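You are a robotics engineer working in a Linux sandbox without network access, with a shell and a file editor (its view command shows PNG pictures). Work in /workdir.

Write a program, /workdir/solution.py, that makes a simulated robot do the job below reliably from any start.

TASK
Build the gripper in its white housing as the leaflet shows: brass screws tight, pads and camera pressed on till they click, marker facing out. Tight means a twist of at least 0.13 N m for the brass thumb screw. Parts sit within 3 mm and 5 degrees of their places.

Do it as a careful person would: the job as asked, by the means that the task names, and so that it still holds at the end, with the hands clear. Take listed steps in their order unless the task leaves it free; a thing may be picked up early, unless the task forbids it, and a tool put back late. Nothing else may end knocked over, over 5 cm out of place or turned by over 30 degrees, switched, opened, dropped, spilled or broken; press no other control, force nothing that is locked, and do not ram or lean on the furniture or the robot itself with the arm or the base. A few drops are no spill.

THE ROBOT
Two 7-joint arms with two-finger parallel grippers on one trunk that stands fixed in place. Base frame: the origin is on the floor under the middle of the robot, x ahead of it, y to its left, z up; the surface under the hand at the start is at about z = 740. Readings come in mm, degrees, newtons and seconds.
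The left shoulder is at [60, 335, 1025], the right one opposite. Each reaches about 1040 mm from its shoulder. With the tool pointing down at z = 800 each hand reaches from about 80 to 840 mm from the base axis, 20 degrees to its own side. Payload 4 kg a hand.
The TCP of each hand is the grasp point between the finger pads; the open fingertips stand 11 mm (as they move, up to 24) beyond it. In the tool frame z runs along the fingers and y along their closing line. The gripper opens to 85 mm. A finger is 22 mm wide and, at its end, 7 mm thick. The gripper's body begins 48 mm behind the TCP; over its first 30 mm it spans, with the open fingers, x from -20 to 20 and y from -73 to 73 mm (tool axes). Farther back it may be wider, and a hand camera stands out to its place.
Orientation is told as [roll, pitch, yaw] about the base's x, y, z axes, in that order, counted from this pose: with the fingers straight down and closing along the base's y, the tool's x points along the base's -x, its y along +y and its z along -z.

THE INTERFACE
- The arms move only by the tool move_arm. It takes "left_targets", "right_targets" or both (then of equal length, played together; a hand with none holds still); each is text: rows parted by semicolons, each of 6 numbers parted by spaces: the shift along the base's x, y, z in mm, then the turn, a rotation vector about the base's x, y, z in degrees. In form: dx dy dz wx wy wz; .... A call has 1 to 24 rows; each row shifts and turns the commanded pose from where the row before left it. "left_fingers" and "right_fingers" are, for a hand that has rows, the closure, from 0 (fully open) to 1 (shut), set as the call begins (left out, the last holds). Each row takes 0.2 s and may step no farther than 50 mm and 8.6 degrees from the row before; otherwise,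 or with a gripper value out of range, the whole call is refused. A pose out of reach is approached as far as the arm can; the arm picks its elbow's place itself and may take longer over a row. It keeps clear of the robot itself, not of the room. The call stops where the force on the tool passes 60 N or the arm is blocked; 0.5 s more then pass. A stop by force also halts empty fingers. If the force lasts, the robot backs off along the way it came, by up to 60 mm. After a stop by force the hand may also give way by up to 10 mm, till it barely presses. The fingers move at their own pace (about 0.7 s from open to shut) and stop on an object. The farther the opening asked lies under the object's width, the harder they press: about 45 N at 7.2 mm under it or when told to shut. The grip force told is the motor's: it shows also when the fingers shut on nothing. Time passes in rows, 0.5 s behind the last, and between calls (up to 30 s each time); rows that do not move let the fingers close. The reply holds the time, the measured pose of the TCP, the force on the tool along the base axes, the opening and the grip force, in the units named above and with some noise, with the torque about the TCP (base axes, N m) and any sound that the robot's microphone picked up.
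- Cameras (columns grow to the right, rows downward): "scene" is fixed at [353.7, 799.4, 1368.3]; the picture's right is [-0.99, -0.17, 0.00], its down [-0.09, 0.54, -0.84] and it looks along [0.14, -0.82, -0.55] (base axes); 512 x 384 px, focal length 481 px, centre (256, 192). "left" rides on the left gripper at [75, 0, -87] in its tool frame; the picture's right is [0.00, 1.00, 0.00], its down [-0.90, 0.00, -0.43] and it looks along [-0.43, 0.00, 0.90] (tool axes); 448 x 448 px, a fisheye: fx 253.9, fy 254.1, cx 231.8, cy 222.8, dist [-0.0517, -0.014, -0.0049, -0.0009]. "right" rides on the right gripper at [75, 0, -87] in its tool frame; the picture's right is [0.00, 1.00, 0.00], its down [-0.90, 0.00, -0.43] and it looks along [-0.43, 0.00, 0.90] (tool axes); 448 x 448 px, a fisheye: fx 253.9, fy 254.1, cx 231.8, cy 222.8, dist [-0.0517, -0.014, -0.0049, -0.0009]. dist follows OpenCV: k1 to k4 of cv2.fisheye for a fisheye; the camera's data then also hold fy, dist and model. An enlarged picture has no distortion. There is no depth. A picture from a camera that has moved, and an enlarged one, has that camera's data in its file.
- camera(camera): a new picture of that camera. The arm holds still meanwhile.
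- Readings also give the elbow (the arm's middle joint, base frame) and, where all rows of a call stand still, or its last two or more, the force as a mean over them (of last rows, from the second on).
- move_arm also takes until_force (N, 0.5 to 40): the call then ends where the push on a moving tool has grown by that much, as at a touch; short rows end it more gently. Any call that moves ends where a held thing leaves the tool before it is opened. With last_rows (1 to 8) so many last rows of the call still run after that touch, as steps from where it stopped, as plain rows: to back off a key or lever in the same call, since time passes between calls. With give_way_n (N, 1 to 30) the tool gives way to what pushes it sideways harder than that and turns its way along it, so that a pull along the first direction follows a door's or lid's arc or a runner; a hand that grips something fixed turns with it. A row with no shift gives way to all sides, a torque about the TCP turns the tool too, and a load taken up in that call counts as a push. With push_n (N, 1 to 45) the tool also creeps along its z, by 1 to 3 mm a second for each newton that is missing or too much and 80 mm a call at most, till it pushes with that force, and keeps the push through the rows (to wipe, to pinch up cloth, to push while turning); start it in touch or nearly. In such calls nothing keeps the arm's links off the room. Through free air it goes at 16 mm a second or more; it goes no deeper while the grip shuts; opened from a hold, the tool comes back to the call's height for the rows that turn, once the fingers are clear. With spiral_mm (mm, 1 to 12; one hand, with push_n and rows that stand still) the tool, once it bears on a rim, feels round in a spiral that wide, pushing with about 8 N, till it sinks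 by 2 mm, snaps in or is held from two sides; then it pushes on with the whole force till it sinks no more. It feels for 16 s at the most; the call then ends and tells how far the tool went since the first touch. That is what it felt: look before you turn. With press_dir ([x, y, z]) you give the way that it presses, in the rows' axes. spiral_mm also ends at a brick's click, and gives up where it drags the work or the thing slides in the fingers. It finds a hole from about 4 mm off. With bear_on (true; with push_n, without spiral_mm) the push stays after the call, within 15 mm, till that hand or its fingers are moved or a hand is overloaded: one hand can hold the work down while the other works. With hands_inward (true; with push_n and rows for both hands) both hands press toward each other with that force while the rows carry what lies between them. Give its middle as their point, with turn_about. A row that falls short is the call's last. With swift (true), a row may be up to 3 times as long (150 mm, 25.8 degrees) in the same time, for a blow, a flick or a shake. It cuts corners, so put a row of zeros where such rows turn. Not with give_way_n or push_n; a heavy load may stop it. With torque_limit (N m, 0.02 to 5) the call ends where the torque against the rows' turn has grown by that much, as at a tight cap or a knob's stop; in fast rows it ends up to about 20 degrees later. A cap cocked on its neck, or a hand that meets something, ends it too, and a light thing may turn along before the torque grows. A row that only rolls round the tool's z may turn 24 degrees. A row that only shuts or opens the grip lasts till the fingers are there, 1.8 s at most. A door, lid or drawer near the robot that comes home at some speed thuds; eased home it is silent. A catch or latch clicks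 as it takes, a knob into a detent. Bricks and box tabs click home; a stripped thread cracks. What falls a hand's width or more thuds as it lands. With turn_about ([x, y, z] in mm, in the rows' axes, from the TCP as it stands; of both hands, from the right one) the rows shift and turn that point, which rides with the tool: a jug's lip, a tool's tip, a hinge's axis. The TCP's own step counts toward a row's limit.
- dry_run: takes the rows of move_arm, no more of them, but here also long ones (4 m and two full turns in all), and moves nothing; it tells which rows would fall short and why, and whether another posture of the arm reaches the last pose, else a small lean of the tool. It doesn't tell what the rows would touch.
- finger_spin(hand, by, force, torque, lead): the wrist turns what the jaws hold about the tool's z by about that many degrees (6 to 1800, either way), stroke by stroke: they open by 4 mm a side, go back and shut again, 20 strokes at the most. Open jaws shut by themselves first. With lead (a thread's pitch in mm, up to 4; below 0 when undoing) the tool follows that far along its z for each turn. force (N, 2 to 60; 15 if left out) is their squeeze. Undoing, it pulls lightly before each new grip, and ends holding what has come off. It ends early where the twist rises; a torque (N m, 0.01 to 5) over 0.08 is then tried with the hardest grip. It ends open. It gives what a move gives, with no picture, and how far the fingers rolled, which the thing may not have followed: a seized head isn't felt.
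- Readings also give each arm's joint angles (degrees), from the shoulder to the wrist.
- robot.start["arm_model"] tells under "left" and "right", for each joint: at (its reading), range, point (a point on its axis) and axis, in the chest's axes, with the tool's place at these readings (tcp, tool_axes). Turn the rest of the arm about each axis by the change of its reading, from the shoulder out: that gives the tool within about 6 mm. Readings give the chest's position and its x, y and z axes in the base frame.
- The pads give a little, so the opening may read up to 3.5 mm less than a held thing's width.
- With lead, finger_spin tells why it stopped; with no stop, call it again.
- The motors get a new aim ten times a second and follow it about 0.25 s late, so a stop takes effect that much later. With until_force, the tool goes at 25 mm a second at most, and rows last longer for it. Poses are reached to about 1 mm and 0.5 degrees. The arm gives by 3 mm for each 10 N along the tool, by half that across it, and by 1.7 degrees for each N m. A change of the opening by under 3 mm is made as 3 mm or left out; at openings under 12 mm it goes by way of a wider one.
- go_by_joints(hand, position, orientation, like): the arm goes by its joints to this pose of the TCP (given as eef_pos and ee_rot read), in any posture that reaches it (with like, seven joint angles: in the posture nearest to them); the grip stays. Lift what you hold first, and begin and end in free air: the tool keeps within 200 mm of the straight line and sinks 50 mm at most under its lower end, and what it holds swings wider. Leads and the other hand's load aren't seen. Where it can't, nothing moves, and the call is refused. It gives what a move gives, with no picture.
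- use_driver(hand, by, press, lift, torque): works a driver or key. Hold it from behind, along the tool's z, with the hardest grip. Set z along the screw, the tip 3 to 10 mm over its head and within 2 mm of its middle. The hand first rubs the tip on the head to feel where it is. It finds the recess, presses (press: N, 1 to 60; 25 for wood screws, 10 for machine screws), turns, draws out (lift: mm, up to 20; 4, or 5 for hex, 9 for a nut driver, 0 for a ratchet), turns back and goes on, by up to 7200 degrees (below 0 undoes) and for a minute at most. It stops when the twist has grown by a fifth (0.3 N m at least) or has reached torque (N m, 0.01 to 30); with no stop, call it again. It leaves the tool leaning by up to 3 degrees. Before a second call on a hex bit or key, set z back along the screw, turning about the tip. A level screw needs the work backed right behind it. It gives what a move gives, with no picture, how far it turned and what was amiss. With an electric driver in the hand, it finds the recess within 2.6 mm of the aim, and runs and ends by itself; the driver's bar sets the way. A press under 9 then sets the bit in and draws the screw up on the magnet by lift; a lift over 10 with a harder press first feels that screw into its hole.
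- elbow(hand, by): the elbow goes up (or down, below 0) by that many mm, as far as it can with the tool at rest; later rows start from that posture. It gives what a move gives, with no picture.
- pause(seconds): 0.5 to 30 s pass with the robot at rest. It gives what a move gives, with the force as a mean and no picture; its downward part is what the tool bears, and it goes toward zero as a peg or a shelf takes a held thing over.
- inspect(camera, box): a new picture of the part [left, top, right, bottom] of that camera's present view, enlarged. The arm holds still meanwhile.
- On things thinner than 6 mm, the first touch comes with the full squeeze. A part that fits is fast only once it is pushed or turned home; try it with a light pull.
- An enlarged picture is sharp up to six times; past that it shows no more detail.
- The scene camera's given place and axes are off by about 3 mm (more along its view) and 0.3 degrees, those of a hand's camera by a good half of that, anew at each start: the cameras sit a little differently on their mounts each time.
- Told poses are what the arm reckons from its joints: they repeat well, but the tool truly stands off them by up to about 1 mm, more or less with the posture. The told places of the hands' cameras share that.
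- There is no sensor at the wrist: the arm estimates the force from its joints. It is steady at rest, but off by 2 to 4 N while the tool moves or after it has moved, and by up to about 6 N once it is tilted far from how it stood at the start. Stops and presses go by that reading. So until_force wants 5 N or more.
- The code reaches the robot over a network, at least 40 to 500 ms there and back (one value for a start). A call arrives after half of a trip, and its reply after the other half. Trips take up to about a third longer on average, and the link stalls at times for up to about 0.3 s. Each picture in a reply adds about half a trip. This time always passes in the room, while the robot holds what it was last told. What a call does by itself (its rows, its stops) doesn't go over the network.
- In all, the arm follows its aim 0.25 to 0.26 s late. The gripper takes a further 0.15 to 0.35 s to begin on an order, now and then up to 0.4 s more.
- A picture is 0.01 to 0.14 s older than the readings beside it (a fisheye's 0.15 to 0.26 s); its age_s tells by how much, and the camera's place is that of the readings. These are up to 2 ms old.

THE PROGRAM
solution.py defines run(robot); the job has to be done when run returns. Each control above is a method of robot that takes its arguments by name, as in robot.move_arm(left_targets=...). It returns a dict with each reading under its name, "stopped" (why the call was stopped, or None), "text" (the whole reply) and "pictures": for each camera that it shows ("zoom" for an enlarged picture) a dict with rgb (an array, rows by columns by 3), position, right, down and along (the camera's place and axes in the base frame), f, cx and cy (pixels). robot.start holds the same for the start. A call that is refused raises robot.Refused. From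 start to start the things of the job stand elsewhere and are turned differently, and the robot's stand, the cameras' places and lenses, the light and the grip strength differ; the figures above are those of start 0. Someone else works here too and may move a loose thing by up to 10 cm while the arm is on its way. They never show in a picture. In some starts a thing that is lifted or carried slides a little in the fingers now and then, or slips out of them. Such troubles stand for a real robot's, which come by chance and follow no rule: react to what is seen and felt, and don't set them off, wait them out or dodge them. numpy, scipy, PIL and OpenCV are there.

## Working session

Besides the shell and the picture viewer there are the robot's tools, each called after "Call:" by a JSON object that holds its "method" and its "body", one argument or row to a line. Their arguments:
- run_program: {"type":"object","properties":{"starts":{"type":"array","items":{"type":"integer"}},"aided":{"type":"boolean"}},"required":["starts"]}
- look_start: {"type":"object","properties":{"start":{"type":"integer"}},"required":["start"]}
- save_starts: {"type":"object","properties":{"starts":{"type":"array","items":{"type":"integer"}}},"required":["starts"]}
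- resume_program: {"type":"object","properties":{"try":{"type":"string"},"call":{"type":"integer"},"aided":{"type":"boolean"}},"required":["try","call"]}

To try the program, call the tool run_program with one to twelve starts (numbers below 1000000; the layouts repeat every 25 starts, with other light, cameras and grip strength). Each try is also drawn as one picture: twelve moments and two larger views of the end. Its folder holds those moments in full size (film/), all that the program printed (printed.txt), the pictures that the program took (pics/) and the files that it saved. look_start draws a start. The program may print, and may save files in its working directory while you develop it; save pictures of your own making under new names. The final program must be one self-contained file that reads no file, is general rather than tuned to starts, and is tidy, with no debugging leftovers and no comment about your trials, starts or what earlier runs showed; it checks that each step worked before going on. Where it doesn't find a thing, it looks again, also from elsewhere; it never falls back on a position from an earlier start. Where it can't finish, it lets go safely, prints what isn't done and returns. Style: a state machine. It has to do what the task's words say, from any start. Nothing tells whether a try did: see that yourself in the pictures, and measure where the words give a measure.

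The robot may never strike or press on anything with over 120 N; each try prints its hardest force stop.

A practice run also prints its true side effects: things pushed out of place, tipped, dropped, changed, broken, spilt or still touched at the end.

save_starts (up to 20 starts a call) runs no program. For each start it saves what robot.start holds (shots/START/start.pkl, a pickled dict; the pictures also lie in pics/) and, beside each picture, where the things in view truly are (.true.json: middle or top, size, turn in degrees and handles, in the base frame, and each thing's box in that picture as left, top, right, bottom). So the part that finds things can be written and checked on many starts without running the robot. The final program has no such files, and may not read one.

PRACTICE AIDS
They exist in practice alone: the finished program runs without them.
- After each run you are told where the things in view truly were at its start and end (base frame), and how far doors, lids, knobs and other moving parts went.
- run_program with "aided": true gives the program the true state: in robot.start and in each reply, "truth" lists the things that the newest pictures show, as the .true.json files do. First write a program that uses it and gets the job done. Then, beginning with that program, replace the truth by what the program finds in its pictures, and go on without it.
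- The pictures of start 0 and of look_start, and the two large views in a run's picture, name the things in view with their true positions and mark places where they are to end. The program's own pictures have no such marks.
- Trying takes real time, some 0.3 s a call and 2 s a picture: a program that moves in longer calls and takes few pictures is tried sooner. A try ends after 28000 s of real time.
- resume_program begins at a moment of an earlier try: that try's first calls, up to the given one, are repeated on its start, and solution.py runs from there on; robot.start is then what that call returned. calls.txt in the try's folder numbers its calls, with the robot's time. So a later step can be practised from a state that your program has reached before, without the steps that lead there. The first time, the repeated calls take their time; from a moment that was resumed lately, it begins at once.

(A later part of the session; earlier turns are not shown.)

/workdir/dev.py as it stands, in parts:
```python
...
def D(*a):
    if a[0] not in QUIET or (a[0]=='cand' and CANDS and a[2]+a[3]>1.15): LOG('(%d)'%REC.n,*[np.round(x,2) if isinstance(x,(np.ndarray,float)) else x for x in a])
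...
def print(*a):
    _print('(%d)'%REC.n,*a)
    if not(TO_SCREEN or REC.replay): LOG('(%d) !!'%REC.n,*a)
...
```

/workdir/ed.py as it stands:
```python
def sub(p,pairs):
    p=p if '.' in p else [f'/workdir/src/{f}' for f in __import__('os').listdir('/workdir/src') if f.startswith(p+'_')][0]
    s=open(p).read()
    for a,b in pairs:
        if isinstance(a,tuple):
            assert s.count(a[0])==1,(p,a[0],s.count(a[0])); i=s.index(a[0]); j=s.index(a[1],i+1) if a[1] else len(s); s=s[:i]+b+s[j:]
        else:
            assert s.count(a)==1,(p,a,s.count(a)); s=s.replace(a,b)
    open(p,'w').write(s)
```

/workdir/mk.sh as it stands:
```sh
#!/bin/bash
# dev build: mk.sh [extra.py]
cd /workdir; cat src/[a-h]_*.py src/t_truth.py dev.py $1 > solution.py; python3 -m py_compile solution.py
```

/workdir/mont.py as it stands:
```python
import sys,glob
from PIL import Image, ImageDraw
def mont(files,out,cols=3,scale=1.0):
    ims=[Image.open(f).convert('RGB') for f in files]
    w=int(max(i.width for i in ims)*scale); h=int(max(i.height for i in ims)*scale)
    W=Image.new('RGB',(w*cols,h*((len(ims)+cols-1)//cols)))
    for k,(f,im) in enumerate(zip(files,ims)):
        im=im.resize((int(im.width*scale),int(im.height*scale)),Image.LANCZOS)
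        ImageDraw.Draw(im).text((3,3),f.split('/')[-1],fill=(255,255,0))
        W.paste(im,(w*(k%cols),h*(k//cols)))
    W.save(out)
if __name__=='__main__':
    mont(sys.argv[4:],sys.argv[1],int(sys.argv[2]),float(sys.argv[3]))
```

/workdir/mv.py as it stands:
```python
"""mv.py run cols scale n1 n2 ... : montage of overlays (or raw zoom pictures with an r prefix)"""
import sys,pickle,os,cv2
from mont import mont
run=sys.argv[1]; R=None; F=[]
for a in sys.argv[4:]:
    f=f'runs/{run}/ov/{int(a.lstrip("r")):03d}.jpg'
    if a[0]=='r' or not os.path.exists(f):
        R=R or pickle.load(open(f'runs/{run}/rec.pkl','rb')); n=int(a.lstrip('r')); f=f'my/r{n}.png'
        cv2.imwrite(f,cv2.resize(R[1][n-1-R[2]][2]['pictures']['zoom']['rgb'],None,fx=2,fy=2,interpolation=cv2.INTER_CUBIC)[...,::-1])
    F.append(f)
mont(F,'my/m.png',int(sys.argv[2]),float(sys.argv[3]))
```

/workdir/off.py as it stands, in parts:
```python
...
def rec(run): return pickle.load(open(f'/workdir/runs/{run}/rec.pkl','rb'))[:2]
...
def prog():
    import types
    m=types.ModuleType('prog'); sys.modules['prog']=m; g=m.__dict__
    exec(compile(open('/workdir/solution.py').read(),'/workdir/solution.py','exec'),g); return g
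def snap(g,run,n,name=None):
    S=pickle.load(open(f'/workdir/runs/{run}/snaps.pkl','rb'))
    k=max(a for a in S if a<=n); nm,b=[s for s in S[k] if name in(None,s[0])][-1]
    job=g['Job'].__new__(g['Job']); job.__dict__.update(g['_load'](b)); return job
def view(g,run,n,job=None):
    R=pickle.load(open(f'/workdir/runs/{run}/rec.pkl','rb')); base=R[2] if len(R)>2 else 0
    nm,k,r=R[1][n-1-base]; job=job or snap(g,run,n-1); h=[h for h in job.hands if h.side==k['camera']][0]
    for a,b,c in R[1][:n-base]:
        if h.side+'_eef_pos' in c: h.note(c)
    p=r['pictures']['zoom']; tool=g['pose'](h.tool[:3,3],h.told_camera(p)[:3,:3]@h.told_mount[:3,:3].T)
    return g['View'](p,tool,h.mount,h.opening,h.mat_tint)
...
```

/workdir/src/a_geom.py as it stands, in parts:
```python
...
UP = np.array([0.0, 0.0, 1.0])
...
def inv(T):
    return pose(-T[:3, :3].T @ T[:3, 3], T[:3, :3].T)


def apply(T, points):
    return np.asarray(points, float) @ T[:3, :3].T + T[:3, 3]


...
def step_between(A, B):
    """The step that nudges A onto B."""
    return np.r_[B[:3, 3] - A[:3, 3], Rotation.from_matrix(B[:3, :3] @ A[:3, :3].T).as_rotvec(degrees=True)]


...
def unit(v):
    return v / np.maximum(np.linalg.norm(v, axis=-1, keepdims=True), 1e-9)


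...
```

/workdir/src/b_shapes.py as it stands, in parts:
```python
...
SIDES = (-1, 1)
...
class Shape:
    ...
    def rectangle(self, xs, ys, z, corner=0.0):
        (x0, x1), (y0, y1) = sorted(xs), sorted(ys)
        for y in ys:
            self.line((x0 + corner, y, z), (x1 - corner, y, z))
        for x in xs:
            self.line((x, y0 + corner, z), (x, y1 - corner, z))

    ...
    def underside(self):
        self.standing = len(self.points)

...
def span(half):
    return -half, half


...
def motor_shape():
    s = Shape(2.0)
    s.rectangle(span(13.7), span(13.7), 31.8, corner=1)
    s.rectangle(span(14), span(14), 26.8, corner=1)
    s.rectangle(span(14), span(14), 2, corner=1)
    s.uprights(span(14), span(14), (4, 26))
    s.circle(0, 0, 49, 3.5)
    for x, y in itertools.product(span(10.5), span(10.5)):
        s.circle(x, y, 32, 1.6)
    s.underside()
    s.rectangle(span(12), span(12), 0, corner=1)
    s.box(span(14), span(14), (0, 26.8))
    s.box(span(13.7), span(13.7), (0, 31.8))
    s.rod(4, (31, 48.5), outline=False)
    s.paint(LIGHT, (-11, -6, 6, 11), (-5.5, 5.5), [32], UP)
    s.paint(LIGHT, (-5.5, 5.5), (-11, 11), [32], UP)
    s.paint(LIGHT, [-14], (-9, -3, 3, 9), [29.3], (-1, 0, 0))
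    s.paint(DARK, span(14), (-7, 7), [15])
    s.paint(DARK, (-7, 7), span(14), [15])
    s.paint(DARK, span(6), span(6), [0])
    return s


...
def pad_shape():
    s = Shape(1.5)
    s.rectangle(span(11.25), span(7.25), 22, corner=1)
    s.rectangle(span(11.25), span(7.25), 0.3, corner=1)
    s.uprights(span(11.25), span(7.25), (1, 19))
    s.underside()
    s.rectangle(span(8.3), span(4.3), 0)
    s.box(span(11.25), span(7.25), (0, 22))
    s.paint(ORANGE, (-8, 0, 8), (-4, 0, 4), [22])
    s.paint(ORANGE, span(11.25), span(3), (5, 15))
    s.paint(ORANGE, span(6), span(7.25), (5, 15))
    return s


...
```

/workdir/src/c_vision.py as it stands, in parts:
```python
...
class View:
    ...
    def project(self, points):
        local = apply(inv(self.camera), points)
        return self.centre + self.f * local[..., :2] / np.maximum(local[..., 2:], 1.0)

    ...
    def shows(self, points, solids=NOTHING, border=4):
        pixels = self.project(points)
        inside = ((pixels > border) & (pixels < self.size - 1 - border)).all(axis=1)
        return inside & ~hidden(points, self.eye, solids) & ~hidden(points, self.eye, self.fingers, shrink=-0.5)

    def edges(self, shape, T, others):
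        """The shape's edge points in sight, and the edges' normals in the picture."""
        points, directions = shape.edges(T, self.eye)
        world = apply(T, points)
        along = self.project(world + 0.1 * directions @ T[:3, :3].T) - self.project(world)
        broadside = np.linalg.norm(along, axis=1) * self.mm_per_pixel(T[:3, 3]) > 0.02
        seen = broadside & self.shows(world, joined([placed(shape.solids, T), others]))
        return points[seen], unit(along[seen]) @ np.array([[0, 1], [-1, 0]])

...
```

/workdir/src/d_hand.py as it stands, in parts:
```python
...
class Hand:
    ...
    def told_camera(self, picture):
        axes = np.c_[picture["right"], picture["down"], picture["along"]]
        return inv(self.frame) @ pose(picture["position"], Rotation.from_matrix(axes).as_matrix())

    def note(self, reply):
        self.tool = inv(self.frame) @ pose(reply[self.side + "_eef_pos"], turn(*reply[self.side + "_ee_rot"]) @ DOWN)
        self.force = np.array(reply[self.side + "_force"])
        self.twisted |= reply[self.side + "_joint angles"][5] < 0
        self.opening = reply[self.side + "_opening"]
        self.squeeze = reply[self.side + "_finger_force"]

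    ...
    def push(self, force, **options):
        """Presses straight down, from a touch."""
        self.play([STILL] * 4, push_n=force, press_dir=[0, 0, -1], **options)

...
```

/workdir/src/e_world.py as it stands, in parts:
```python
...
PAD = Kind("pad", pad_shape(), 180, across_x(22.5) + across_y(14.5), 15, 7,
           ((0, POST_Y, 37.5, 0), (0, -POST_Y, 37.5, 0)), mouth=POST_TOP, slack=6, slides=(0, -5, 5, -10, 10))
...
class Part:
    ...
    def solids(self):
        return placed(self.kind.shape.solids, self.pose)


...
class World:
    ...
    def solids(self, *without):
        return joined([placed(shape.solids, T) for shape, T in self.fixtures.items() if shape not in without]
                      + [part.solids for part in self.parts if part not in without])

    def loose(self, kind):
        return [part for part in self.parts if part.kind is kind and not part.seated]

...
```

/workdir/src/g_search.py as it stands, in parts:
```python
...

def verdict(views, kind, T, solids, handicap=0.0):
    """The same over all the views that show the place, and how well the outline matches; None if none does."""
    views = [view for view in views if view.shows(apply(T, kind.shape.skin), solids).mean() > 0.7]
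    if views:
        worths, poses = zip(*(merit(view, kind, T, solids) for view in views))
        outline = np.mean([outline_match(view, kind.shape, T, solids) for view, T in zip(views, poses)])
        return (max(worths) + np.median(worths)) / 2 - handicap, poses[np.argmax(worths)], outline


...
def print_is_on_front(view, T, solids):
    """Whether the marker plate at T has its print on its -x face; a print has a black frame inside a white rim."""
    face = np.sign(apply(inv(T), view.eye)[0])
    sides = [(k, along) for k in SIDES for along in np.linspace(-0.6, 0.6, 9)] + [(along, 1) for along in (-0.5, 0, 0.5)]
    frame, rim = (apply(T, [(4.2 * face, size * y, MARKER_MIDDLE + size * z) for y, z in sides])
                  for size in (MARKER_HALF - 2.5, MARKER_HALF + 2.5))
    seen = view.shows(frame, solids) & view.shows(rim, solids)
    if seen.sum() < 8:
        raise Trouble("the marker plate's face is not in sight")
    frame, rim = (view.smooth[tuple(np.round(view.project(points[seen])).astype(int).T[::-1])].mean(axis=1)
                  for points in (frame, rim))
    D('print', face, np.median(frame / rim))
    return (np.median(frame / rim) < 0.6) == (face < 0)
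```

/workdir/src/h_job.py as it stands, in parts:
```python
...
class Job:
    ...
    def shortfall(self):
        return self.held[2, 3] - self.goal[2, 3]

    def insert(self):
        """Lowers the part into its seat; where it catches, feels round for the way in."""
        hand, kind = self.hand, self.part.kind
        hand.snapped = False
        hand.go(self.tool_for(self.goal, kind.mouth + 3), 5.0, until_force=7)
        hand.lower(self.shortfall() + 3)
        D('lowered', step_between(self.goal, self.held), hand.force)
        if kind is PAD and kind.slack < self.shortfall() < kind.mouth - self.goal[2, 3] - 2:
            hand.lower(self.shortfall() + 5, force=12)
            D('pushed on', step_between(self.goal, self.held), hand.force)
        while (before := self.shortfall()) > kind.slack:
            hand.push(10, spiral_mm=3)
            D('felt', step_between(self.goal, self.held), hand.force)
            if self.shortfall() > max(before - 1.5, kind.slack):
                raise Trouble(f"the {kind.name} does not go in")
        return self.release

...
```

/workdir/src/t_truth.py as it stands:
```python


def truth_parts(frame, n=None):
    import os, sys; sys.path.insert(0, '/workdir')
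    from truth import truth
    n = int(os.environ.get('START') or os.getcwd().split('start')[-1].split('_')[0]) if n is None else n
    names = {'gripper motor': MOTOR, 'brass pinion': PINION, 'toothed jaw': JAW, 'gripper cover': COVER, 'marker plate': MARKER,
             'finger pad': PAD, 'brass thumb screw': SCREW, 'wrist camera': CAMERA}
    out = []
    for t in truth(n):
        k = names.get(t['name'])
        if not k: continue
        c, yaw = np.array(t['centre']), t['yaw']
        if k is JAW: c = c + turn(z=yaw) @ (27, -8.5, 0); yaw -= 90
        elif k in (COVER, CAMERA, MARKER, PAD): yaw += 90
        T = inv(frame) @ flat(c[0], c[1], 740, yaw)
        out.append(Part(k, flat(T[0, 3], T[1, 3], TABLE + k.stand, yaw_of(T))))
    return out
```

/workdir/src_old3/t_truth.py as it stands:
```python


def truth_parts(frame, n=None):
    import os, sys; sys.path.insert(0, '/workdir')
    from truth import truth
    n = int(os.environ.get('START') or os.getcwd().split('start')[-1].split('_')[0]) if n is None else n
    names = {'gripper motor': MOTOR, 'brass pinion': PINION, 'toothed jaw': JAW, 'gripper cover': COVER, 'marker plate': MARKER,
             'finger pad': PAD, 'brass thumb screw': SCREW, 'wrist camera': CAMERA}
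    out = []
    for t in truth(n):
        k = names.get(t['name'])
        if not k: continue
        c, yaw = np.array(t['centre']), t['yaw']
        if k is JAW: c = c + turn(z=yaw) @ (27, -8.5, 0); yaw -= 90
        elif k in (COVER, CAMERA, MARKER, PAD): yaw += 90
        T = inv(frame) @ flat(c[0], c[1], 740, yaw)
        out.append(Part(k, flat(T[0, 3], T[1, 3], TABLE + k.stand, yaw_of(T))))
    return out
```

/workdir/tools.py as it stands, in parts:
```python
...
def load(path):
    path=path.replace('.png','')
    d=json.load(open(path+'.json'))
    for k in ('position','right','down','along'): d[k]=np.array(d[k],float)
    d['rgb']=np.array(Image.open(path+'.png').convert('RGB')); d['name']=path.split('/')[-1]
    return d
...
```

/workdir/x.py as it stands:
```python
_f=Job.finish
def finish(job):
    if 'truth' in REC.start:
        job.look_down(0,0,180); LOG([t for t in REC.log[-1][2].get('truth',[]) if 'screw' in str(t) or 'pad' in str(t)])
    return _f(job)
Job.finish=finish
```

```bash
cd /workdir; for r in runs/02[3-4]_*; do echo "== $r"; awk '/ plan /{k=$3} /in hand/{print k, $0}' $r/log.txt | cut -c1-130; done
```

```text
== runs/023_start3
motor (94) in hand 0.67 89 [-0.44 -4.87] free 0.33 [13.68  0.45 -7.26 -0.43  9.42 -0.15]
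pinion (137) in hand 0.75 53 [ 0.01 -0.29] free 0.75 [-0.06 -0.03 -0.05  0.06 -0.26  0.43]
jaw (161) in hand 0.93 101 [-0.2  -0.12] free 0.93 [-0.23  0.09  0.52  0.01  0.14  0.13]
jaw (188) in hand 0.85 158 [-0.23  0.07] free 0.93 [ 0.23  0.02  0.58  0.07  0.71 -0.41]
cover (215) in hand 0.89 197 [0.05 0.  ] free 0.9 [ 0.05 -0.01 -0.07 -0.12  0.07 -0.  ]
screw (239) in hand 0.49 71 [0.01 0.  ] free 0.6 [ 0.87 -0.1  -1.91 -0.03 -2.16  0.  ]
screw (317) in hand 0.43 65 [0.01 0.  ] free 0.59 [ 0.71 -0.19 -1.02  0.95 -0.49  0.18]
pad (394) in hand 0.69 32 [-0.12  0.06] free 0.8 [-0.24  0.05  1.16  0.04  3.31 -0.01]
pad (432) in hand 0.64 28 [-0.05  0.05] free 0.89 [-0.18 -0.03  0.67 -0.01  1.96 -0.03]
camera (470) in hand 0.65 127 [0.06 0.08] free 0.74 [ 0.02  0.01  0.22 -0.06  0.85 -0.16]
marker (511) in hand 0.89 84 [0.13 0.11] free 0.93 [-0.77 -0.12  0.26  0.13 -0.5  -0.02]
== runs/023_start4
motor (95) in hand 0.74 87 [-0.07 -0.13] free 0.83 [-0.61  0.02  0.1   0.04 -0.8   0.21]
pinion (118) in hand 0.79 53 [-0.05  1.02] free 0.72 [ 0.05 -0.05 -0.1   0.02 -0.17 -0.73]
jaw (142) in hand 0.82 179 [ 0.03 -0.03] free 0.83 [ 0.51  0.14  0.41 -0.43  2.05 -0.19]
jaw (167) in hand 0.84 93 [ 0.1 -0. ] free 0.97 [-0.58  0.    0.36  0.07  0.1  -0.36]
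jaw (192) in hand 0.9 109 [-0.18 -0.12] free 0.89 [-0.42  0.    0.56 -0.01  0.   -0.07]
cover (216) in hand 0.84 191 [-0.05 -0.03] free 0.84 [ 0.   -0.06  0.04 -0.1   0.02  0.05]
screw (240) in hand 0.42 78 [-0.13  0.  ] free 0.64 [ 1.48 -0.   -0.88 -0.45  1.7   0.02]
screw (317) in hand 0.4 62 [0.76 0.  ] free 0.71 [ 0.26  0.01 -2.71 -0.26 -3.63 -0.11]
pad (395) in hand 0.41 39 [-0.15  0.04] free 0.85 [-1.17  0.    2.21  0.15  2.   -0.38]
pad (433) in hand 0.49 39 [ 0.   -0.05] free 0.9 [-1.41 -0.    2.87  0.04  1.61  0.03]
camera (472) in hand 0.82 126 [-0.03  0.  ] free 0.82 [ 0.18  0.01 -0.1  -0.08  0.24 -0.05]
camera (492) in hand 0.58 128 [ 0.08 -0.02] free 0.77 [ 0.24 -0.   -0.07  0.12  0.86  0.17]
marker (535) in hand 0.68 104 [-0.04  0.16] free 0.79 [-0.47 -0.29 -0.98  0.18 -0.83  0.31]
== runs/023_start5
motor (94) in hand 0.73 89 [-0.07 -0.14] free 0.74 [-0.08  0.03  0.53  0.04  0.49 -0.03]
pinion (118) in hand 0.94 63 [-0.01  0.04] free 0.94 [-0.53  0.    0.53 -0.04 -0.42 -0.04]
jaw (142) in hand 0.92 112 [-0.06 -0.03] free 0.91 [-0.32  0.2   0.68 -0.23  0.14  0.01]
jaw (166) in hand 0.88 160 [-0.1   0.05] free 0.89 [-0.   -0.11  0.62  0.06  0.45 -0.06]
cover (190) in hand 0.86 181 [0.09 0.02] free 0.86 [ 0.   -0.04 -0.07  0.08  0.05  0.01]
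screw (215) in hand 0.37 68 [0.54 0.  ] free 0.63 [ 2.62 -0.1  -2.39  0.38  3.32 -0.04]
screw (295) in hand 0.58 64 [ 0.06 -0.  ] free 0.76 [-0.81 -0.03 -1.05  0.24 -4.01  0.09]
pad (372) in hand 0.8 30 [-0.12 -0.01] free 0.9 [-0.23  0.16  1.14  0.01  3.23  0.02]
pad (467) in hand 0.5 30 [ 0.16 -0.05] free 0.9 [-0.59  0.12  1.16  0.05  0.73 -0.23]
camera (504) in hand 0.74 128 [ 0.08 -0.08] free 0.71 [ 0.23  0.02 -0.26  0.12  0.35  0.19]
marker (545) in hand 0.77 108 [0.12 0.07] free 0.73 [-0.49  0.09 -0.01 -0.1  -0.5  -0.19]
marker (556) in hand 0.53 106 [-3.6  -0.02] free 0.59 [ 9.87  0.77 -3.49 -1.21  5.14  0.38]
== runs/023_start6
motor (95) in hand 0.62 89 [-0.03 -0.06] free 0.84 [-0.84  0.17  0.22 -0.27 -1.12  0.02]
pinion (119) in hand 0.72 58 [0.02 0.46] free 0.71 [ 0.53 -0.04 -0.46  0.12  0.57 -0.54]
jaw (144) in hand 0.91 162 [-0.28 -0.01] free 0.9 [-0.06  0.03  0.65  0.02  0.43 -0.03]
jaw (170) in hand 0.65 120 [-8.14 -0.04] free 0.91 [ 2.58  0.11  3.62 -0.08  4.3  -0.04]
cover (197) in hand 0.84 193 [-0.05  0.01] free 0.85 [ 0.03 -0.04  0.03 -0.04  0.02  0.  ]
screw (221) in hand 0.6 62 [ 0.01 -0.  ] free 0.55 [-1.24 -0.14 -0.5   0.51 -4.25  0.16]
screw (301) in hand 0.43 60 [0.11 0.  ] free 0.58 [-0.02 -0.19 -1.97  0.65 -3.54  0.33]
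pad (381) in hand 0.85 40 [ 0.05 -0.02] free 0.95 [-1.34  0.24  2.84  0.04  4.09  0.12]
pad (424) in hand 0.83 36 [-0.32  0.06] free 0.83 [-0.22  0.03  0.35  0.03 -0.15 -0.18]
camera (462) in hand 0.76 127 [-0.04  0.08] free 0.79 [ 0.18 -0.02 -0.07  0.    0.33 -0.19]
marker (502) in hand 0.88 93 [ 0.01 -0.12] free 0.95 [-0.74  0.07  0.48 -0.07 -0.42  0.14]
== runs/023_start7
motor (94) in hand 0.84 86 [-0.01 -0.29] free 0.91 [-0.01  0.05  0.46 -0.    0.5   0.06]
pinion (119) in hand 0.75 56 [-0.09  0.29] free 0.77 [ 0.02 -0.01  0.21  0.    0.32 -0.45]
jaw (144) in hand 0.92 110 [-0.23 -0.07] free 0.92 [-0.14 -0.04  0.3  -0.04 -0.05 -0.03]
jaw (169) in hand 0.89 159 [-0.37  0.01] free 0.91 [ 0.01  0.08  0.57 -0.1   0.29 -0.23]
cover (194) in hand 0.89 193 [0.07 0.  ] free 0.89 [ 0.08 -0.04 -0.1   0.01  0.09  0.01]
cover (203) in hand 0.91 193 [ 0.18 -0.03] free 0.9 [ 0.01 -0.02 -0.21  0.06  0.37  0.04]
cover (212) in hand 0.84 193 [ 0.13 -0.02] free 0.89 [ 0.01 -0.02 -0.16 -0.02  0.71  0.01]
screw (236) in hand 0.44 70 [-0.26 -0.  ] free 0.58 [ 2.63  0.23 -1.27 -0.63  4.07  0.1 ]
screw (314) in hand 0.51 70 [-0.12 -0.  ] free 0.57 [ 0.56  0.14 -1.07 -0.43 -1.47 -0.03]
== runs/023_start8
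motor (95) in hand 0.83 86 [0.03 0.13] free 0.93 [ 0.16 -0.09  0.07  0.2   0.45  0.14]
pinion (118) in hand 0.91 54 [0.05 0.07] free 0.91 [ 0.09 -0.   -0.18  0.04 -0.01 -0.07]
jaw (143) in hand 0.73 158 [-0.18 -0.04] free 0.84 [-0.01  0.13  0.49 -0.17  0.47 -0.16]
jaw (168) in hand 0.89 96 [-0.18 -0.09] free 0.92 [ 0.22 -0.2  -0.31  0.21  0.02  0.12]
cover (193) in hand 0.88 193 [ 0.03 -0.01] free 0.87 [ 0.03  0.   -0.06  0.03  0.11  0.01]
screw (219) in hand 0.43 68 [-0.11  0.  ] free 0.58 [ 0.56 -0.13 -1.35  0.17 -2.09  0.01]
screw (298) in hand 0.51 65 [-0.09  0.  ] free 0.65 [ 0.4  -0.12 -2.09  0.53 -3.64  0.14]
pad (377) in hand 0.64 28 [-0.06  0.09] free 0.93 [-0.13 -0.02  0.94  0.02  3.34 -0.15]
pad (416) in hand 0.77 39 [-0.06 -0.04] free 0.97 [ 2.82 -0.   -5.11 -0.08 -6.16  0.11]
camera (454) in hand 0.65 126 [0.13 0.01] free 0.78 [ 0.1   0.04  0.15  0.04  1.19 -0.02]
marker (495) in hand 0.81 88 [0.05 0.09] free 0.86 [-0.84 -0.12  0.41  0.06 -0.51  0.05]
== runs/024_start11
motor (94) in hand 0.49 91 [-0.2  0.2] free 0.84 [-0.26 -0.09  1.14  0.44  0.64 -0.23]
pinion (156) in hand 0.85 53 [-0.09  0.85] free 0.85 [ 0.04 -0.09  0.09  0.22  0.12 -0.62]
jaw (180) in hand 0.63 158 [0.91 0.05] free 0.84 [-2.    0.23  3.28 -0.42 -0.88 -0.08]
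jaw (206) in hand 0.87 112 [-0.08 -0.02] free 0.91 [-0.09  0.08  0.41 -0.34  0.31  0.03]
cover (233) in hand 0.91 192 [0.06 0.  ] free 0.9 [ 0.02  0.02 -0.06  0.04 -0.01 -0.01]
screw (259) in hand 0.45 65 [-0.29 -0.  ] free 0.58 [ 2.33  0.19 -1.2  -0.68  3.57  0.1 ]
screw (342) in hand 0.57 67 [ 0.09 -0.  ] free 0.72 [ 0.76 -0.32 -3.24  0.28 -4.05  0.16]
pad (422) in hand 0.43 30 [-0.01 -0.11] free 0.9 [-0.8   0.14  1.28 -0.01 -0.98  0.02]
pad (461) in hand 0.75 24 [-0.1  -0.04] free 1.0 [ -1.59  -0.     0.37  -0.01 -10.5    0.16]
camera (500) in hand 0.5 132 [ 0.16 -0.02] free 0.77 [-0.93  0.09  0.77 -0.17 -0.29 -0.17]
marker (544) in hand 0.85 92 [ 0.14 -0.09] free 0.89 [-1.02  0.1   0.45 -0.16 -0.62  0.07]
== runs/024_start2
```

```bash
cd /workdir; cat > /tmp/e1.py <<'EOF'
from ed import sub
sub('b',[("""    s.rectangle(span(8.3), span(4.3), 0)
""","""    s.rectangle(span(11.25), span(7.25), 19, corner=1)
""")])
sub('g',[("""def verdict(views, kind, T, solids, handicap=0.0):""",
'''def wrong_end(view, T, solids):
    """Whether the pad at T would show a hole in its closed end, or none in its open end."""
    eye = apply(inv(T), view.eye)
    height = PAD.height if eye[2] > 0 else 0.0
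    rim = [(x, k * 6.3, height) for x in (-6, 0, 6) for k in SIDES] + [(k * 10.3, 0, height) for k in SIDES]
    points = apply(T, rim + [(x, y, height) for x in (-5, 0, 5) for y in span(1.5)])
    if abs(unit(eye - height * UP)[2]) < 0.3 or not view.shows(points, solids).all():
        return False
    brightness = view.shades(points)
    return (np.median(brightness[len(rim):]) < 0.8 * np.median(brightness[:len(rim)])) == (height > 0)


def verdict(views, kind, T, solids, handicap=0.0):'''),
("""        return (max(worths) + np.median(worths)) / 2 - handicap""",
"""        if kind is PAD:
            handicap += 0.4 * np.mean([wrong_end(view, T, solids) for view, T in zip(views, poses)])
        return (max(worths) + np.median(worths)) / 2 - handicap"""),
("""    frame, rim = (view.smooth[tuple(np.round(view.project(points[seen])).astype(int).T[::-1])].mean(axis=1)
                  for points in (frame, rim))
""","""    frame, rim = view.shades(frame[seen]), view.shades(rim[seen])
""")])
sub('c',[("""    def edges(self, shape, T, others):
        \"\"\"The shape's""","""    def shades(self, points):
        u, v = np.round(self.project(points)).astype(int).T
        return self.smooth[v, u].mean(axis=1)

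    def edges(self, shape, T, others):
        \"\"\"The shape's""")])
sub('h',[("""        while (before := self.shortfall()) > kind.slack:
            hand.push(10, spiral_mm=3)
            D('felt', step_between(self.goal, self.held), hand.force)
""","""        while (before := self.shortfall()) > kind.slack:
            if kind is not PAD:
                hand.push(10, spiral_mm=3)
            D('felt', step_between(self.goal, self.held), hand.force)
"""),
('''"""Lowers the part into its seat; where it catches, feels round for the way in."""''',
 '''"""Lowers the part into its seat; where it catches, feels round for the way in (a pad would drag its jaw)."""''')])
EOF
python3 /tmp/e1.py && ./mk.sh x.py && cat off.py | head -50 && python3 t5.py 028_start11 545 PAD 536,539,542,545 573,576,579,582 643,646,649,652 530,533 567,570
```

```text
import pickle,sys,os,numpy as np
sys.path.insert(0,'/workdir')
def load_prog(*names):
    src=''.join(open(f'/workdir/src/{n}.py').read() for n in names)
    g={'D':lambda *a:None,'__name__':'__main__'}; exec(compile(src,'prog','exec'),g); return g
def rec(run): return pickle.load(open(f'/workdir/runs/{run}/rec.pkl','rb'))[:2]
class Fake:
    def __init__(s,start): s.start=start
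def views(g,run,mounts=None):
    start,log=rec(run); H={h:g['Hand'](Fake(start),h) for h in('left','right')}; out=[]
    for i,(n,k,r) in enumerate(log):
        for h in H.values():
            if h.side+'_eef_pos' in r: h.note(r)
        if n=='inspect' and k['camera'] in H:
            h=H[k['camera']]; p=r['pictures']['zoom']
            tool=g['pose'](h.tool[:3,3],h.told_camera(p)[:3,:3]@h.told_mount[:3,:3].T)
            v=g['View'](p,tool,mounts[h.side] if mounts else h.mount,h.opening,h.mat_tint); h.mat_tint=v.mat_tint; v.side=h.side; v.n=i+1; out.append(v)
    return out
def prog():
    import types
    m=types.ModuleType('prog'); sys.modules['prog']=m; g=m.__dict__
    exec(compile(open('/workdir/solution.py').read(),'/workdir/solution.py','exec'),g); return g
def snap(g,run,n,name=None):
    S=pickle.load(open(f'/workdir/runs/{run}/snaps.pkl','rb'))
    k=max(a for a in S if a<=n); nm,b=[s for s in S[k] if name in(None,s[0])][-1]
    job=g['Job'].__new__(g['Job']); job.__dict__.update(g['_load'](b)); return job
def view(g,run,n,job=None):
    R=pickle.load(open(f'/workdir/runs/{run}/rec.pkl','rb')); base=R[2] if len(R)>2 else 0
    nm,k,r=R[1][n-1-base]; job=job or snap(g,run,n-1); h=[h for h in job.hands if h.side==k['camera']][0]
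    for a,b,c in R[1][:n-base]:
        if h.side+'_eef_pos' in c: h.note(c)
    p=r['pictures']['zoom']; tool=g['pose'](h.tool[:3,3],h.told_camera(p)[:3,:3]@h.told_mount[:3,:3].T)
    return g['View'](p,tool,h.mount,h.opening,h.mat_tint)
def plane(v,T,xs,ys,res=0.06,grid=2):
    import cv2
    a=np.arange(*xs,res); b=np.arange(ys[1],ys[0],-res); A,B=np.meshgrid(a,b)
    uv=v.project(np.stack([A,B,0*A],-1)@T[:3,:3].T+T[:3,3]).astype(np.float32)
    im=cv2.remap(v.rgb,uv[...,0],uv[...,1],cv2.INTER_CUBIC); o=im.copy()
    for t in np.arange(-100,100,grid):
        x=int(round((t-xs[0])/res)); y=int(round((ys[1]-t)/res))
        cv2.line(o,(x,0),(x,2000),(0,255,255),1); cv2.line(o,(0,y),(2000,y),(0,255,255),1)
    im=cv2.addWeighted(im,.8,o,.2,0)
    for t in np.arange(-100,100,grid):
        x=int(round((t-xs[0])/res)); y=int(round((ys[1]-t)/res))
        cv2.putText(im,'%g'%t,(x+1,10),0,.33,(255,255,0)); cv2.putText(im,'%g'%t,(0,y-1),0,.33,(255,255,0))
    return im
536,539,542,545
   0.78 0.93 [-183.76   47.02  -71.2 ] 89.98 160.57 True True
   0.77 0.92 [-183.68   47.09  -71.34] 89.99 160.56 False True
   0.71 0.93 [-183.87   46.94  -71.03] 90.0 160.36 False True
   0.71 0.93 [-183.86   46.95  -71.04] 90.0 160.34 False True
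   0.63 0.91 [-191.04   61.71  -71.62] 90.03 69.32 False True
   0.6 0.92 [-190.24   61.67  -70.8 ] 89.98 69.98 False True
   0.58 0.76 [-181.12   57.17  -78.58] 0.0 160.63 False True
   0.6 0.69 [-179.81   60.94  -78.39] 0.03 160.78 False True
   0.54 0.67 [-177.35   55.85  -78.61] 0.0 70.8 False True
   0.45 0.69 [-168.95   57.11  -67.34] 90.04 -21.4 False True
   0.46 0.65 [-171.15   50.86  -67.14] 90.0 158.49 False True
   0.38 0.55 [-187.31   56.55  -67.36] 89.99 46.43 False True
   6.0 s
573,576,579,582
   0.93 0.92 [-72.16  29.52 -56.59] 179.91 -136.16 True True
   0.93 0.93 [-72.11  29.36 -56.36] 179.98 -136.12 False True
   0.83 0.94 [-71.88  29.5  -55.8 ] 179.55 -135.86 False True
   0.83 0.94 [-71.88  29.5  -55.79] 179.56 -135.85 False True
   0.85 0.91 [-79.83  21.95 -67.05] 89.99 33.65 False True
   0.78 0.92 [-80.03  21.72 -66.57] 91.6 -129.41 False True
   0.74 0.91 [-64.36  36.93 -67.12] 90.02 13.24 False True
   0.61 0.92 [-72.1   29.44 -78.39] 0.06 44.04 False True
   0.57 0.73 [-64.4   20.55 -71.28] 90.0 -138.45 False True
   0.55 0.71 [-65.86  21.95 -71.36] 90.0 -141.58 False True
   0.42 0.71 [-77.9   34.68 -71.21] 90.0 43.84 False True
   0.43 0.6 [-75.36  33.89 -71.16] 90.0 44.51 False True
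   8.2 s
643,646,649,652
   0.93 0.93 [-214.54   -1.42  -56.51] 179.96 -178.3 True True
   0.82 0.94 [-214.88   -1.79  -55.84] 179.32 -177.88 False True
   0.74 0.92 [-225.84   -1.84  -67.08] 89.98 -26.0 False True
   0.72 0.92 [-204.41   -1.17  -66.87] 89.99 -132.9 False True
   0.68 0.92 [-226.12   -1.79  -66.42] 91.4 169.66 False True
   0.65 0.92 [-204.04   -1.13  -66.23] 91.97 4.96 False True
   0.59 0.92 [-215.12   -1.53  -77.95] 0.04 1.85 False True
   0.5 0.71 [-213.98  -13.1   -71.29] 90.01 -178.28 False True
   0.45 0.7 [-214.97    9.7   -71.31] 90.0 2.03 False True
   0.36 0.61 [-215.81    3.53  -71.46] 90.01 -0.2 False True
   0.32 0.65 [-217.94  -13.28  -71.36] 90.01 -177.8 False True
   6.5 s
530,533
   0.9 0.81 [-71.57   8.58 -78.53] 0.02 141.61 True True
   0.86 0.78 [-183.72   47.12  -71.21] 90.01 161.75 True True
   0.8 0.81 [-63.08   2.19 -67.29] 90.02 -40.71 False False
   0.65 0.81 [-71.59   8.57 -56.51] 179.99 -38.24 False False
   0.65 0.81 [-71.58   8.56 -56.52] 179.99 -38.24 False False
   0.66 0.78 [-61.58  13.27 -71.23] 90.0 -39.72 False False
   0.58 0.82 [-80.98  16.2  -67.25] 89.99 -26.07 False False
   0.56 0.65 [-179.83   58.43  -78.5 ] 0.02 160.3 False False
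   0.53 0.6 [-177.36   63.48  -78.51] 0.01 156.63 False False
   0.5 0.63 [-189.3    59.85  -67.25] 90.0 -79.44 False False
   6.0 s
567,570
   0.83 0.78 [-72.14  29.67 -56.51] 179.98 -134.44 True True
   0.85 0.75 [-80.18  21.35 -67.23] 90.0 131.22 False True
   0.68 0.69 [-62.63  19.75 -71.24] 90.0 -134.19 False True
   0.6 0.73 [-62.79  23.97 -71.22] 90.0 -135.41 False True
   0.49 0.77 [-72.03  29.57 -78.47] 0.02 44.78 False True
   0.55 0.65 [-74.09  31.34 -56.49] 179.99 -154.89 False True
   0.54 0.61 [-173.83   55.58  -78.54] 0.02 70.19 True True
   3.5 s
```

```bash
cd /workdir; cat > /tmp/e1.py <<'EOF'
from ed import sub
sub('b',[("""    s.underside()
    s.rectangle(span(11.25), span(7.25), 19, corner=1)
""","")])
sub('g',[(("def wrong_end(","def verdict("),
'''def hole_misplaced(view, T, solids):
    """Whether the pad at T would show a hole in a closed face, or none in its underside; a hole is dark inside."""
    half, eye = PAD.shape.skin.max(axis=0) - PAD.shape.middle, apply(inv(T), view.eye) - PAD.shape.middle
    square = np.array([(0, a, b) for a, b in itertools.product((-1, 0, 1), repeat=2) if a or b])
    for axis in np.flatnonzero(np.abs(unit(eye)) > 0.35):
        centre = PAD.shape.middle + np.eye(3)[axis] * half * np.sign(eye)
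        rim, core = (apply(T, centre + np.roll(square, axis, axis=1) * size) for size in (half - 1, half / 3))
        if view.shows(np.r_[rim, core], solids).all():
            if (np.median(view.shades(core)) < 0.8 * np.median(view.shades(rim))) != (axis == 2 and eye[2] < 0):
                return True
    return False


'''),("wrong_end(view, T, solids) for","hole_misplaced(view, T, solids) for")])
EOF
python3 /tmp/e1.py && ./mk.sh x.py && python3 t5.py 028_start11 545 PAD 536,539,542,545 573,576,579,582 643,646,649,652 530,533 567,570 | awk '/^[0-9]/{n=0} n++<5'
```

```text
536,539,542,545
   0.86 0.93 [-184.24   47.18  -70.06] 89.97 160.67 True True
   0.79 0.93 [-184.14   47.18  -70.28] 89.64 160.67 False True
   0.71 0.92 [-176.13   68.3   -71.54] 90.08 -19.4 False True
   0.68 0.92 [-176.71   68.23  -70.12] 90.56 -19.29 False True
573,576,579,582
   0.97 0.92 [-72.2   29.62 -56.7 ] 179.88 -136.13 True True
   0.96 0.92 [-72.18  29.56 -56.61] 179.93 -136.13 False True
   0.87 0.93 [-71.76  29.46 -55.9 ] 179.4 -135.87 False True
   0.87 0.93 [-71.76  29.45 -55.91] 179.42 -135.84 False True
643,646,649,652
   0.96 0.92 [-214.41   -1.38  -56.64] 179.96 -178.36 True True
   0.9 0.93 [-214.73   -1.55  -56.22] 179.54 -178.29 False True
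   0.59 0.92 [-215.12   -1.53  -77.95] 0.04 1.85 False True
   0.53 0.93 [-214.95   -1.49  -77.61] 0.49 1.88 False True
530,533
   0.9 0.81 [-71.57   8.58 -78.53] 0.02 141.61 True True
   0.88 0.81 [-63.07   2.1  -67.27] 90.02 -38.41 False True
   0.85 0.78 [-183.64   46.97  -71.2 ] 90.01 162.16 True True
   0.72 0.81 [-71.49   8.43 -56.54] 179.98 -38.3 False False
567,570
   0.88 0.77 [-72.01  29.68 -56.51] 179.98 -134.9 True True
   0.49 0.77 [-72.03  29.57 -78.47] 0.02 44.78 False True
   0.56 0.67 [-73.59  30.95 -56.49] 179.98 -151.87 False True
   0.45 0.75 [-80.16  21.4  -67.22] 90.0 126.95 False True
```

```bash
cd /workdir; cat > t11.py <<'EOF'
import off,sys,pickle,numpy as np
g=off.prog(); g['D']=lambda *a:None; np.set_printoptions(precision=2,suppress=True,linewidth=170)
for run in sys.argv[1:]:
    S=pickle.load(open(f'runs/{run}/snaps.pkl','rb')); R=pickle.load(open(f'runs/{run}/rec.pkl','rb'))
    n0=min(n for n in S if any(s[0]=='survey' for s in S[n])); n1=min(n for n in S if any(s[0]=='choose' for s in S[n]))
    job=off.snap(g,run,n1,'choose'); W=job.world; V=[]
    for i,(nm,k,r) in enumerate(R[1][:n1]):
        for h in job.hands:
            if h.side+'_eef_pos' in r: h.note(r)
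        if nm=='inspect' and i>=n0:
            h=[h for h in job.hands if h.side==k['camera']][0]; p=r['pictures']['zoom']
            tool=g['pose'](h.tool[:3,3],h.told_camera(p)[:3,:3]@h.told_mount[:3,:3].T)
            V.append(g['View'](p,tool,h.mount,h.opening,h.mat_tint))
    for p in W.loose(g['PAD']):
        sol=W.solids(p); vs=[v for v in V if v.shows(g['apply'](p.pose,p.kind.shape.skin),sol).mean()>0.7]
        print(run,[int(g['hole_misplaced'](v,g['merit'](v,p.kind,p.pose,sol)[1],sol)) for v in vs],round(g['verdict'](V,p.kind,p.pose,sol)[0],2))
EOF
python3 t11.py 023_start3 023_start4 023_start5 023_start6 023_start7 023_start8 024_start11 024_start2
```

```text
Traceback (most recent call last):
  File "/workdir/t11.py", line 9, in <module>
    if h.side+'_eef_pos' in r: h.note(r)
                               ~~~~~~^^^
  File "/workdir/solution.py", line 802, in note
    self.twisted |= reply[self.side + "_joint angles"][5] < 0
    ^^^^^^^^^^^^
AttributeError: 'Hand' object has no attribute 'twisted'
```

```bash
cd /workdir; sed -i "s/^g=off.prog(); g\['D'\]/g=off.prog(); g['Hand'].twisted=False; g['D']/" t11.py; python3 t11.py 023_start3 023_start4 023_start5 023_start6 023_start7 023_start8 024_start11 024_start2
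```

```text
023_start3 [0, 0] 1.0
023_start3 [0, 0, 0] 0.97
023_start4 [0, 0, 0] 0.93
023_start4 [0] 0.83Traceback (most recent call last):
  File "/workdir/t11.py", line 16, in <module>
    print(run,[int(g['hole_misplaced'](v,g['merit'](v,p.kind,p.pose,sol)[1],sol)) for v in vs],round(g['verdict'](V,p.kind,p.pose,sol)[0],2))
                                                                                                     ~~~~~~~~~~~~~~~~~~~~~~~~~~~~~~~~~^^^
TypeError: 'NoneType' object is not subscriptable
```

```bash
cd /workdir; sed -i "s/round(g\['verdict'\](V,p.kind,p.pose,sol)\[0\],2))/round((g['verdict'](V,p.kind,p.pose,sol) or [0])[0],2),p.pose[:3,3],len(V))/" t11.py; python3 t11.py 023_start5 023_start6 023_start7 023_start8 024_start11 024_start2
```

```text
023_start5 [] 0 [-220.21 -127.43  -78.54] 12
023_start5 [] 0 [-220.22 -127.44  -78.56] 12
023_start6 [0, 0] 1.0 [-141.12 -265.2   -78.58] 12
023_start6 [0, 0, 0, 0] 0.99 [  9.3  100.45 -78.57] 12
023_start7 [0, 0, 0, 0] 0.98 [-152.86   -6.42  -78.55] 12
023_start7 [0, 0] 0.93 [-227.05  -46.54  -78.55] 12
023_start8 [0, 0, 0] 1.03 [ 90.54 -28.89 -78.56] 12
023_start8 [0, 0, 0] 0.97 [-150.32  -53.88  -78.57] 12
024_start11 [0, 0, 0, 0] 0.98 [-71.44   8.61 -78.53] 12
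024_start11 [0, 0, 0, 0] 0.92 [-116.16  129.94  -78.47] 12
024_start2 [0, 0, 0, 0] 1.0 [-115.81 -104.49  -78.58] 12
024_start2 [0, 0, 0] 0.97 [ -72.89 -269.22  -78.56] 12
```

```bash
cd /workdir; sed -i "1s/.*/RESUME=('024_start11',408,'choose'); CANDS=False; SEED=3; LEAN=(45,60); MAXT=12; WATCHDOG=1700/; 2s/.*/DROPS={'pad':2,'camera':1,'marker plate':1}/" x2.py; ./mk.sh x2.py; head -3 x2.py
```

```text
RESUME=('024_start11',408,'choose'); CANDS=False; SEED=3; LEAN=(45,60); MAXT=12; WATCHDOG=1700
DROPS={'pad':2,'camera':1,'marker plate':1}
Hand.twisted=False
```

Call:
{"method": "resume_program", "body": {
  "try": "024_start11",
  "call": 408,
  "aided": true
}}

```text
start 11: the program ran to its end; ended at 1520 s after 314 calls; force stops 0; side effects: none; picture: runs/029_start11/film.png
truly, at the start (base frame, mm): gripper motor middle [705.0, 191.0, 764.0], turned -99.0 degrees; brass pinion middle [408.0, 181.0, 750.0], turned 6.0 degrees; toothed jaw middle [611.0, 132.0, 773.0], turned -129.0 degrees; toothed jaw middle [742.0, 125.0, 773.0], turned 96.0 degrees; gripper cover middle [726.0, -140.0, 754.0], turned -95.0 degrees; marker plate middle [528.0, 12.0, 774.0], turned -109.0 degrees; finger pad middle [549.0, 160.0, 751.0], turned -151.0 degrees; finger pad middle [594.0, 39.0, 751.0], turned -127.0 degrees; brass thumb screw middle [714.0, -254.0, 753.0], turned 23.0 degrees; brass thumb screw middle [608.0, -251.0, 753.0], turned -146.0 degrees; wrist camera middle [704.0, 303.0, 753.0], turned -156.0 degrees; white home button middle [555.0, 405.0, 747.0], turned -90.0 degrees; cover screw holder middle [635.0, -150.0, 747.0], turned -90.0 degrees; marker plate holder middle [528.0, 12.0, 747.0], turned -109.0 degrees;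 black grip button middle [555.0, 465.0, 747.0], turned -90.0 degrees; marker tile middle [625.0, 435.0, 747.0], turned -78.0 degrees
truly, at the end (base frame, mm): marker plate middle [528.0, 12.0, 774.0], turned -109.0 degrees; finger pad middle [504.0, 88.0, 747.0], turned -107.0 degrees; finger pad middle [531.0, 99.0, 753.0], turned 54.0 degrees; wrist camera middle [704.0, 303.0, 753.0], turned -156.0 degrees; blue camera body middle [417.0, -560.0, 761.0], turned -80.0 degrees; black ring light middle [520.0, -437.0, 747.0], turned -90.0 degrees; camera lens middle [415.0, -633.0, 758.0], turned -90.0 degrees; black grip button middle [555.0, 465.0, 747.0], turned -90.0 degrees; green run button middle [555.0, 525.0, 747.0], turned -90.0 degrees; white home button middle [555.0, 405.0, 747.0], turned -90.0 degrees; red lens filter middle [415.0, -700.0, 746.0], turned -90.0 degrees; red stop mushroom middle [625.0, 515.0, 754.0], turned -90.0 degrees; marker tile middle [625.0, 435.0, 747.0], turned -78.0 degrees; glass window middle [660.0, -430.0, 747.0], turned -90.0 degrees; camera stand base middle [594.0, -665.0, 809.0], turned -90.0 degrees; white diffuser ring middle [660.0, -530.0, 747.0], turned -90.0 degrees
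(423) test: let go
(459) test: let go
(482) it is not clear how the pad lies
(500) it is not clear how the pad lies
(518) it is not clear how the pad lies
(536) it is not clear how the pad lies
(554) it is not clear how the pad lies
(572) it is not clear how the pad lies
(590) it is not clear how the pad lies
(608) it is not clear how the pad lies
(626) it is not clear how the pad lies
(644) it is not clear how the pad lies
(662) it is not clear how the pad lies
(680) it is not clear how the pad lies
(698) it is not clear how the pad lies
(716) it is not clear how the pad lies
(716) not done: pad, pad, camera, marker plate
(722) real 624 s, cpu 165 s
```

```bash
cd /workdir; cut -c1-240 runs/029_start11/log.txt | head -50; python3 mv.py 029_start11 4 0.4 434 437 440 443 r467 r470 r473 r476 r479 r482 r485 r488
```

```text
(408) plan pad left 0.37 -0.0 [ 0.  36.  37.5] 180.0 lean 0.0
(411) sight 1.08 0.99 73 [-0.16  0.18 -0.18 -0.01  0.01  0.17]
(414) sight 1.09 0.89 74 [ 0.28 -0.08  0.04  0.01  0.02 -0.11]
(418) gripped 14.0 35.7 0.93 28 [-0.53  0.34 -0.44  0.47  0.25  0.71]
TEST DROP pad
(423) !! test: let go
(431) world pad -71,9 | cam 39,273 | mar -137,-18 | pad -166,48 (off 96) tilt 90 missing []
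(443) world pad -71,9 | cam 39,273 | mar -137,-18 | pad -171,63 (off 86) tilt 90 missing []
   truth [([504.0, 88.0, 747.0], -19.0, 90), ([594.0, 39.0, 751.0], -127.0, 0)] mine [(array([594.,  39., 752.]), 0), (array([504.,  88., 748.]), 90)]
(443) plan pad right 6.75 0.0 [  0.  -36.   37.5] 180.0 lean 10.5
(447) sight 1.04 0.88 74 [ 0.29 -0.06 -0.2  -0.04 -0.02 -0.7 ]
(450) sight 1.08 0.78 74 [-0.1   0.23  0.31 -0.03 -0.03  0.08]
(454) gripped 14.0 35.7 0.89 28 [ 0.11  0.24 -0.31  1.29  1.82  0.3 ]
TEST DROP pad
(459) !! test: let go
(468) world cam 39,273 | mar -137,-18 | pad -171,63 (off 86) tilt 90 | pad -141,62 (off 73) tilt 90 missing []
(482) world cam 39,273 | mar -137,-18 | pad -171,63 (off 86) tilt 90 missing ['pad']
(482) !! it is not clear how the pad lies
   truth [([504.0, 88.0, 747.0], -107.0, 90), ([531.0, 99.0, 753.0], 54.0, 132)] mine [(array([504.,  88., 748.]), 90)]
(488) world cam 39,273 | mar -137,-18 | pad -171,63 (off 86) tilt 90 | pad -126,79 (off 52) tilt 90 missing []
(500) world cam 39,273 | mar -137,-18 | pad -171,63 (off 86) tilt 90 missing ['pad']
(500) !! it is not clear how the pad lies
   truth [([504.0, 88.0, 747.0], -107.0, 90), ([531.0, 99.0, 753.0], 54.0, 132)] mine [(array([504.,  88., 748.]), 90)]
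(506) world cam 39,273 | mar -137,-18 | pad -171,63 (off 86) tilt 90 | pad -126,79 (off 52) tilt 90 missing []
(518) world cam 39,273 | mar -137,-18 | pad -171,63 (off 86) tilt 90 missing ['pad']
(518) !! it is not clear how the pad lies
   truth [([504.0, 88.0, 747.0], -107.0, 90), ([531.0, 99.0, 753.0], 54.0, 132)] mine [(array([504.,  88., 748.]), 90)]
(524) world cam 39,273 | mar -137,-18 | pad -171,63 (off 86) tilt 90 | pad -127,79 (off 52) tilt 90 missing []
(536) world cam 39,273 | mar -137,-18 | pad -171,63 (off 86) tilt 90 missing ['pad']
(536) !! it is not clear how the pad lies
   truth [([504.0, 88.0, 747.0], -107.0, 90), ([531.0, 99.0, 753.0], 54.0, 132)] mine [(array([504.,  88., 748.]), 90)]
(542) world cam 39,273 | mar -137,-18 | pad -171,63 (off 86) tilt 90 | pad -126,79 (off 52) tilt 90 missing []
(554) world cam 39,273 | mar -137,-18 | pad -171,63 (off 86) tilt 90 missing ['pad']
(554) !! it is not clear how the pad lies
   truth [([504.0, 88.0, 747.0], -107.0, 90), ([531.0, 99.0, 753.0], 54.0, 132)] mine [(array([504.,  88., 748.]), 90)]
(560) world cam 39,273 | mar -137,-18 | pad -171,63 (off 86) tilt 90 | pad -127,79 (off 52) tilt 90 missing []
(572) world cam 39,273 | mar -137,-18 | pad -171,63 (off 86) tilt 90 missing ['pad']
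(572) !! it is not clear how the pad lies
   truth [([504.0, 88.0, 747.0], -107.0, 90), ([531.0, 99.0, 753.0], 54.0, 132)] mine [(array([504.,  88., 748.]), 90)]
(578) world cam 39,273 | mar -137,-18 | pad -171,63 (off 86) tilt 90 | pad -126,79 (off 52) tilt 90 missing []
(590) world cam 39,273 | mar -137,-18 | pad -171,63 (off 86) tilt 90 missing ['pad']
(590) !! it is not clear how the pad lies
   truth [([504.0, 88.0, 747.0], -107.0, 90), ([531.0, 99.0, 753.0], 54.0, 132)] mine [(array([504.,  88., 748.]), 90)]
(596) world cam 39,273 | mar -137,-18 | pad -171,63 (off 86) tilt 90 | pad -143,77 (off 59) tilt 90 missing []
(608) world cam 39,273 | mar -137,-18 | pad -171,63 (off 86) tilt 90 missing ['pad']
(608) !! it is not clear how the pad lies
   truth [([504.0, 88.0, 747.0], -107.0, 90), ([531.0, 99.0, 753.0], 54.0, 132)] mine [(array([504.,  88., 748.]), 90)]
(614) world cam 39,273 | mar -137,-18 | pad -171,63 (off 86) tilt 90 | pad -124,63 (off 67) tilt 90 missing []
(626) world cam 39,273 | mar -137,-18 | pad -171,63 (off 86) tilt 90 missing ['pad']
(626) !! it is not clear how the pad liesTraceback (most recent call last):
  File "/workdir/mv.py", line 9, in <module>
    cv2.imwrite(f,cv2.resize(R[1][n-1-R[2]][2]['pictures']['zoom']['rgb'],None,fx=2,fy=2,interpolation=cv2.INTER_CUBIC)[...,::-1])
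                             ~~~~~~~~~~~~~~~~~~~~~~~~~~~~~^^^^^^^^
KeyError: 'zoom'
```

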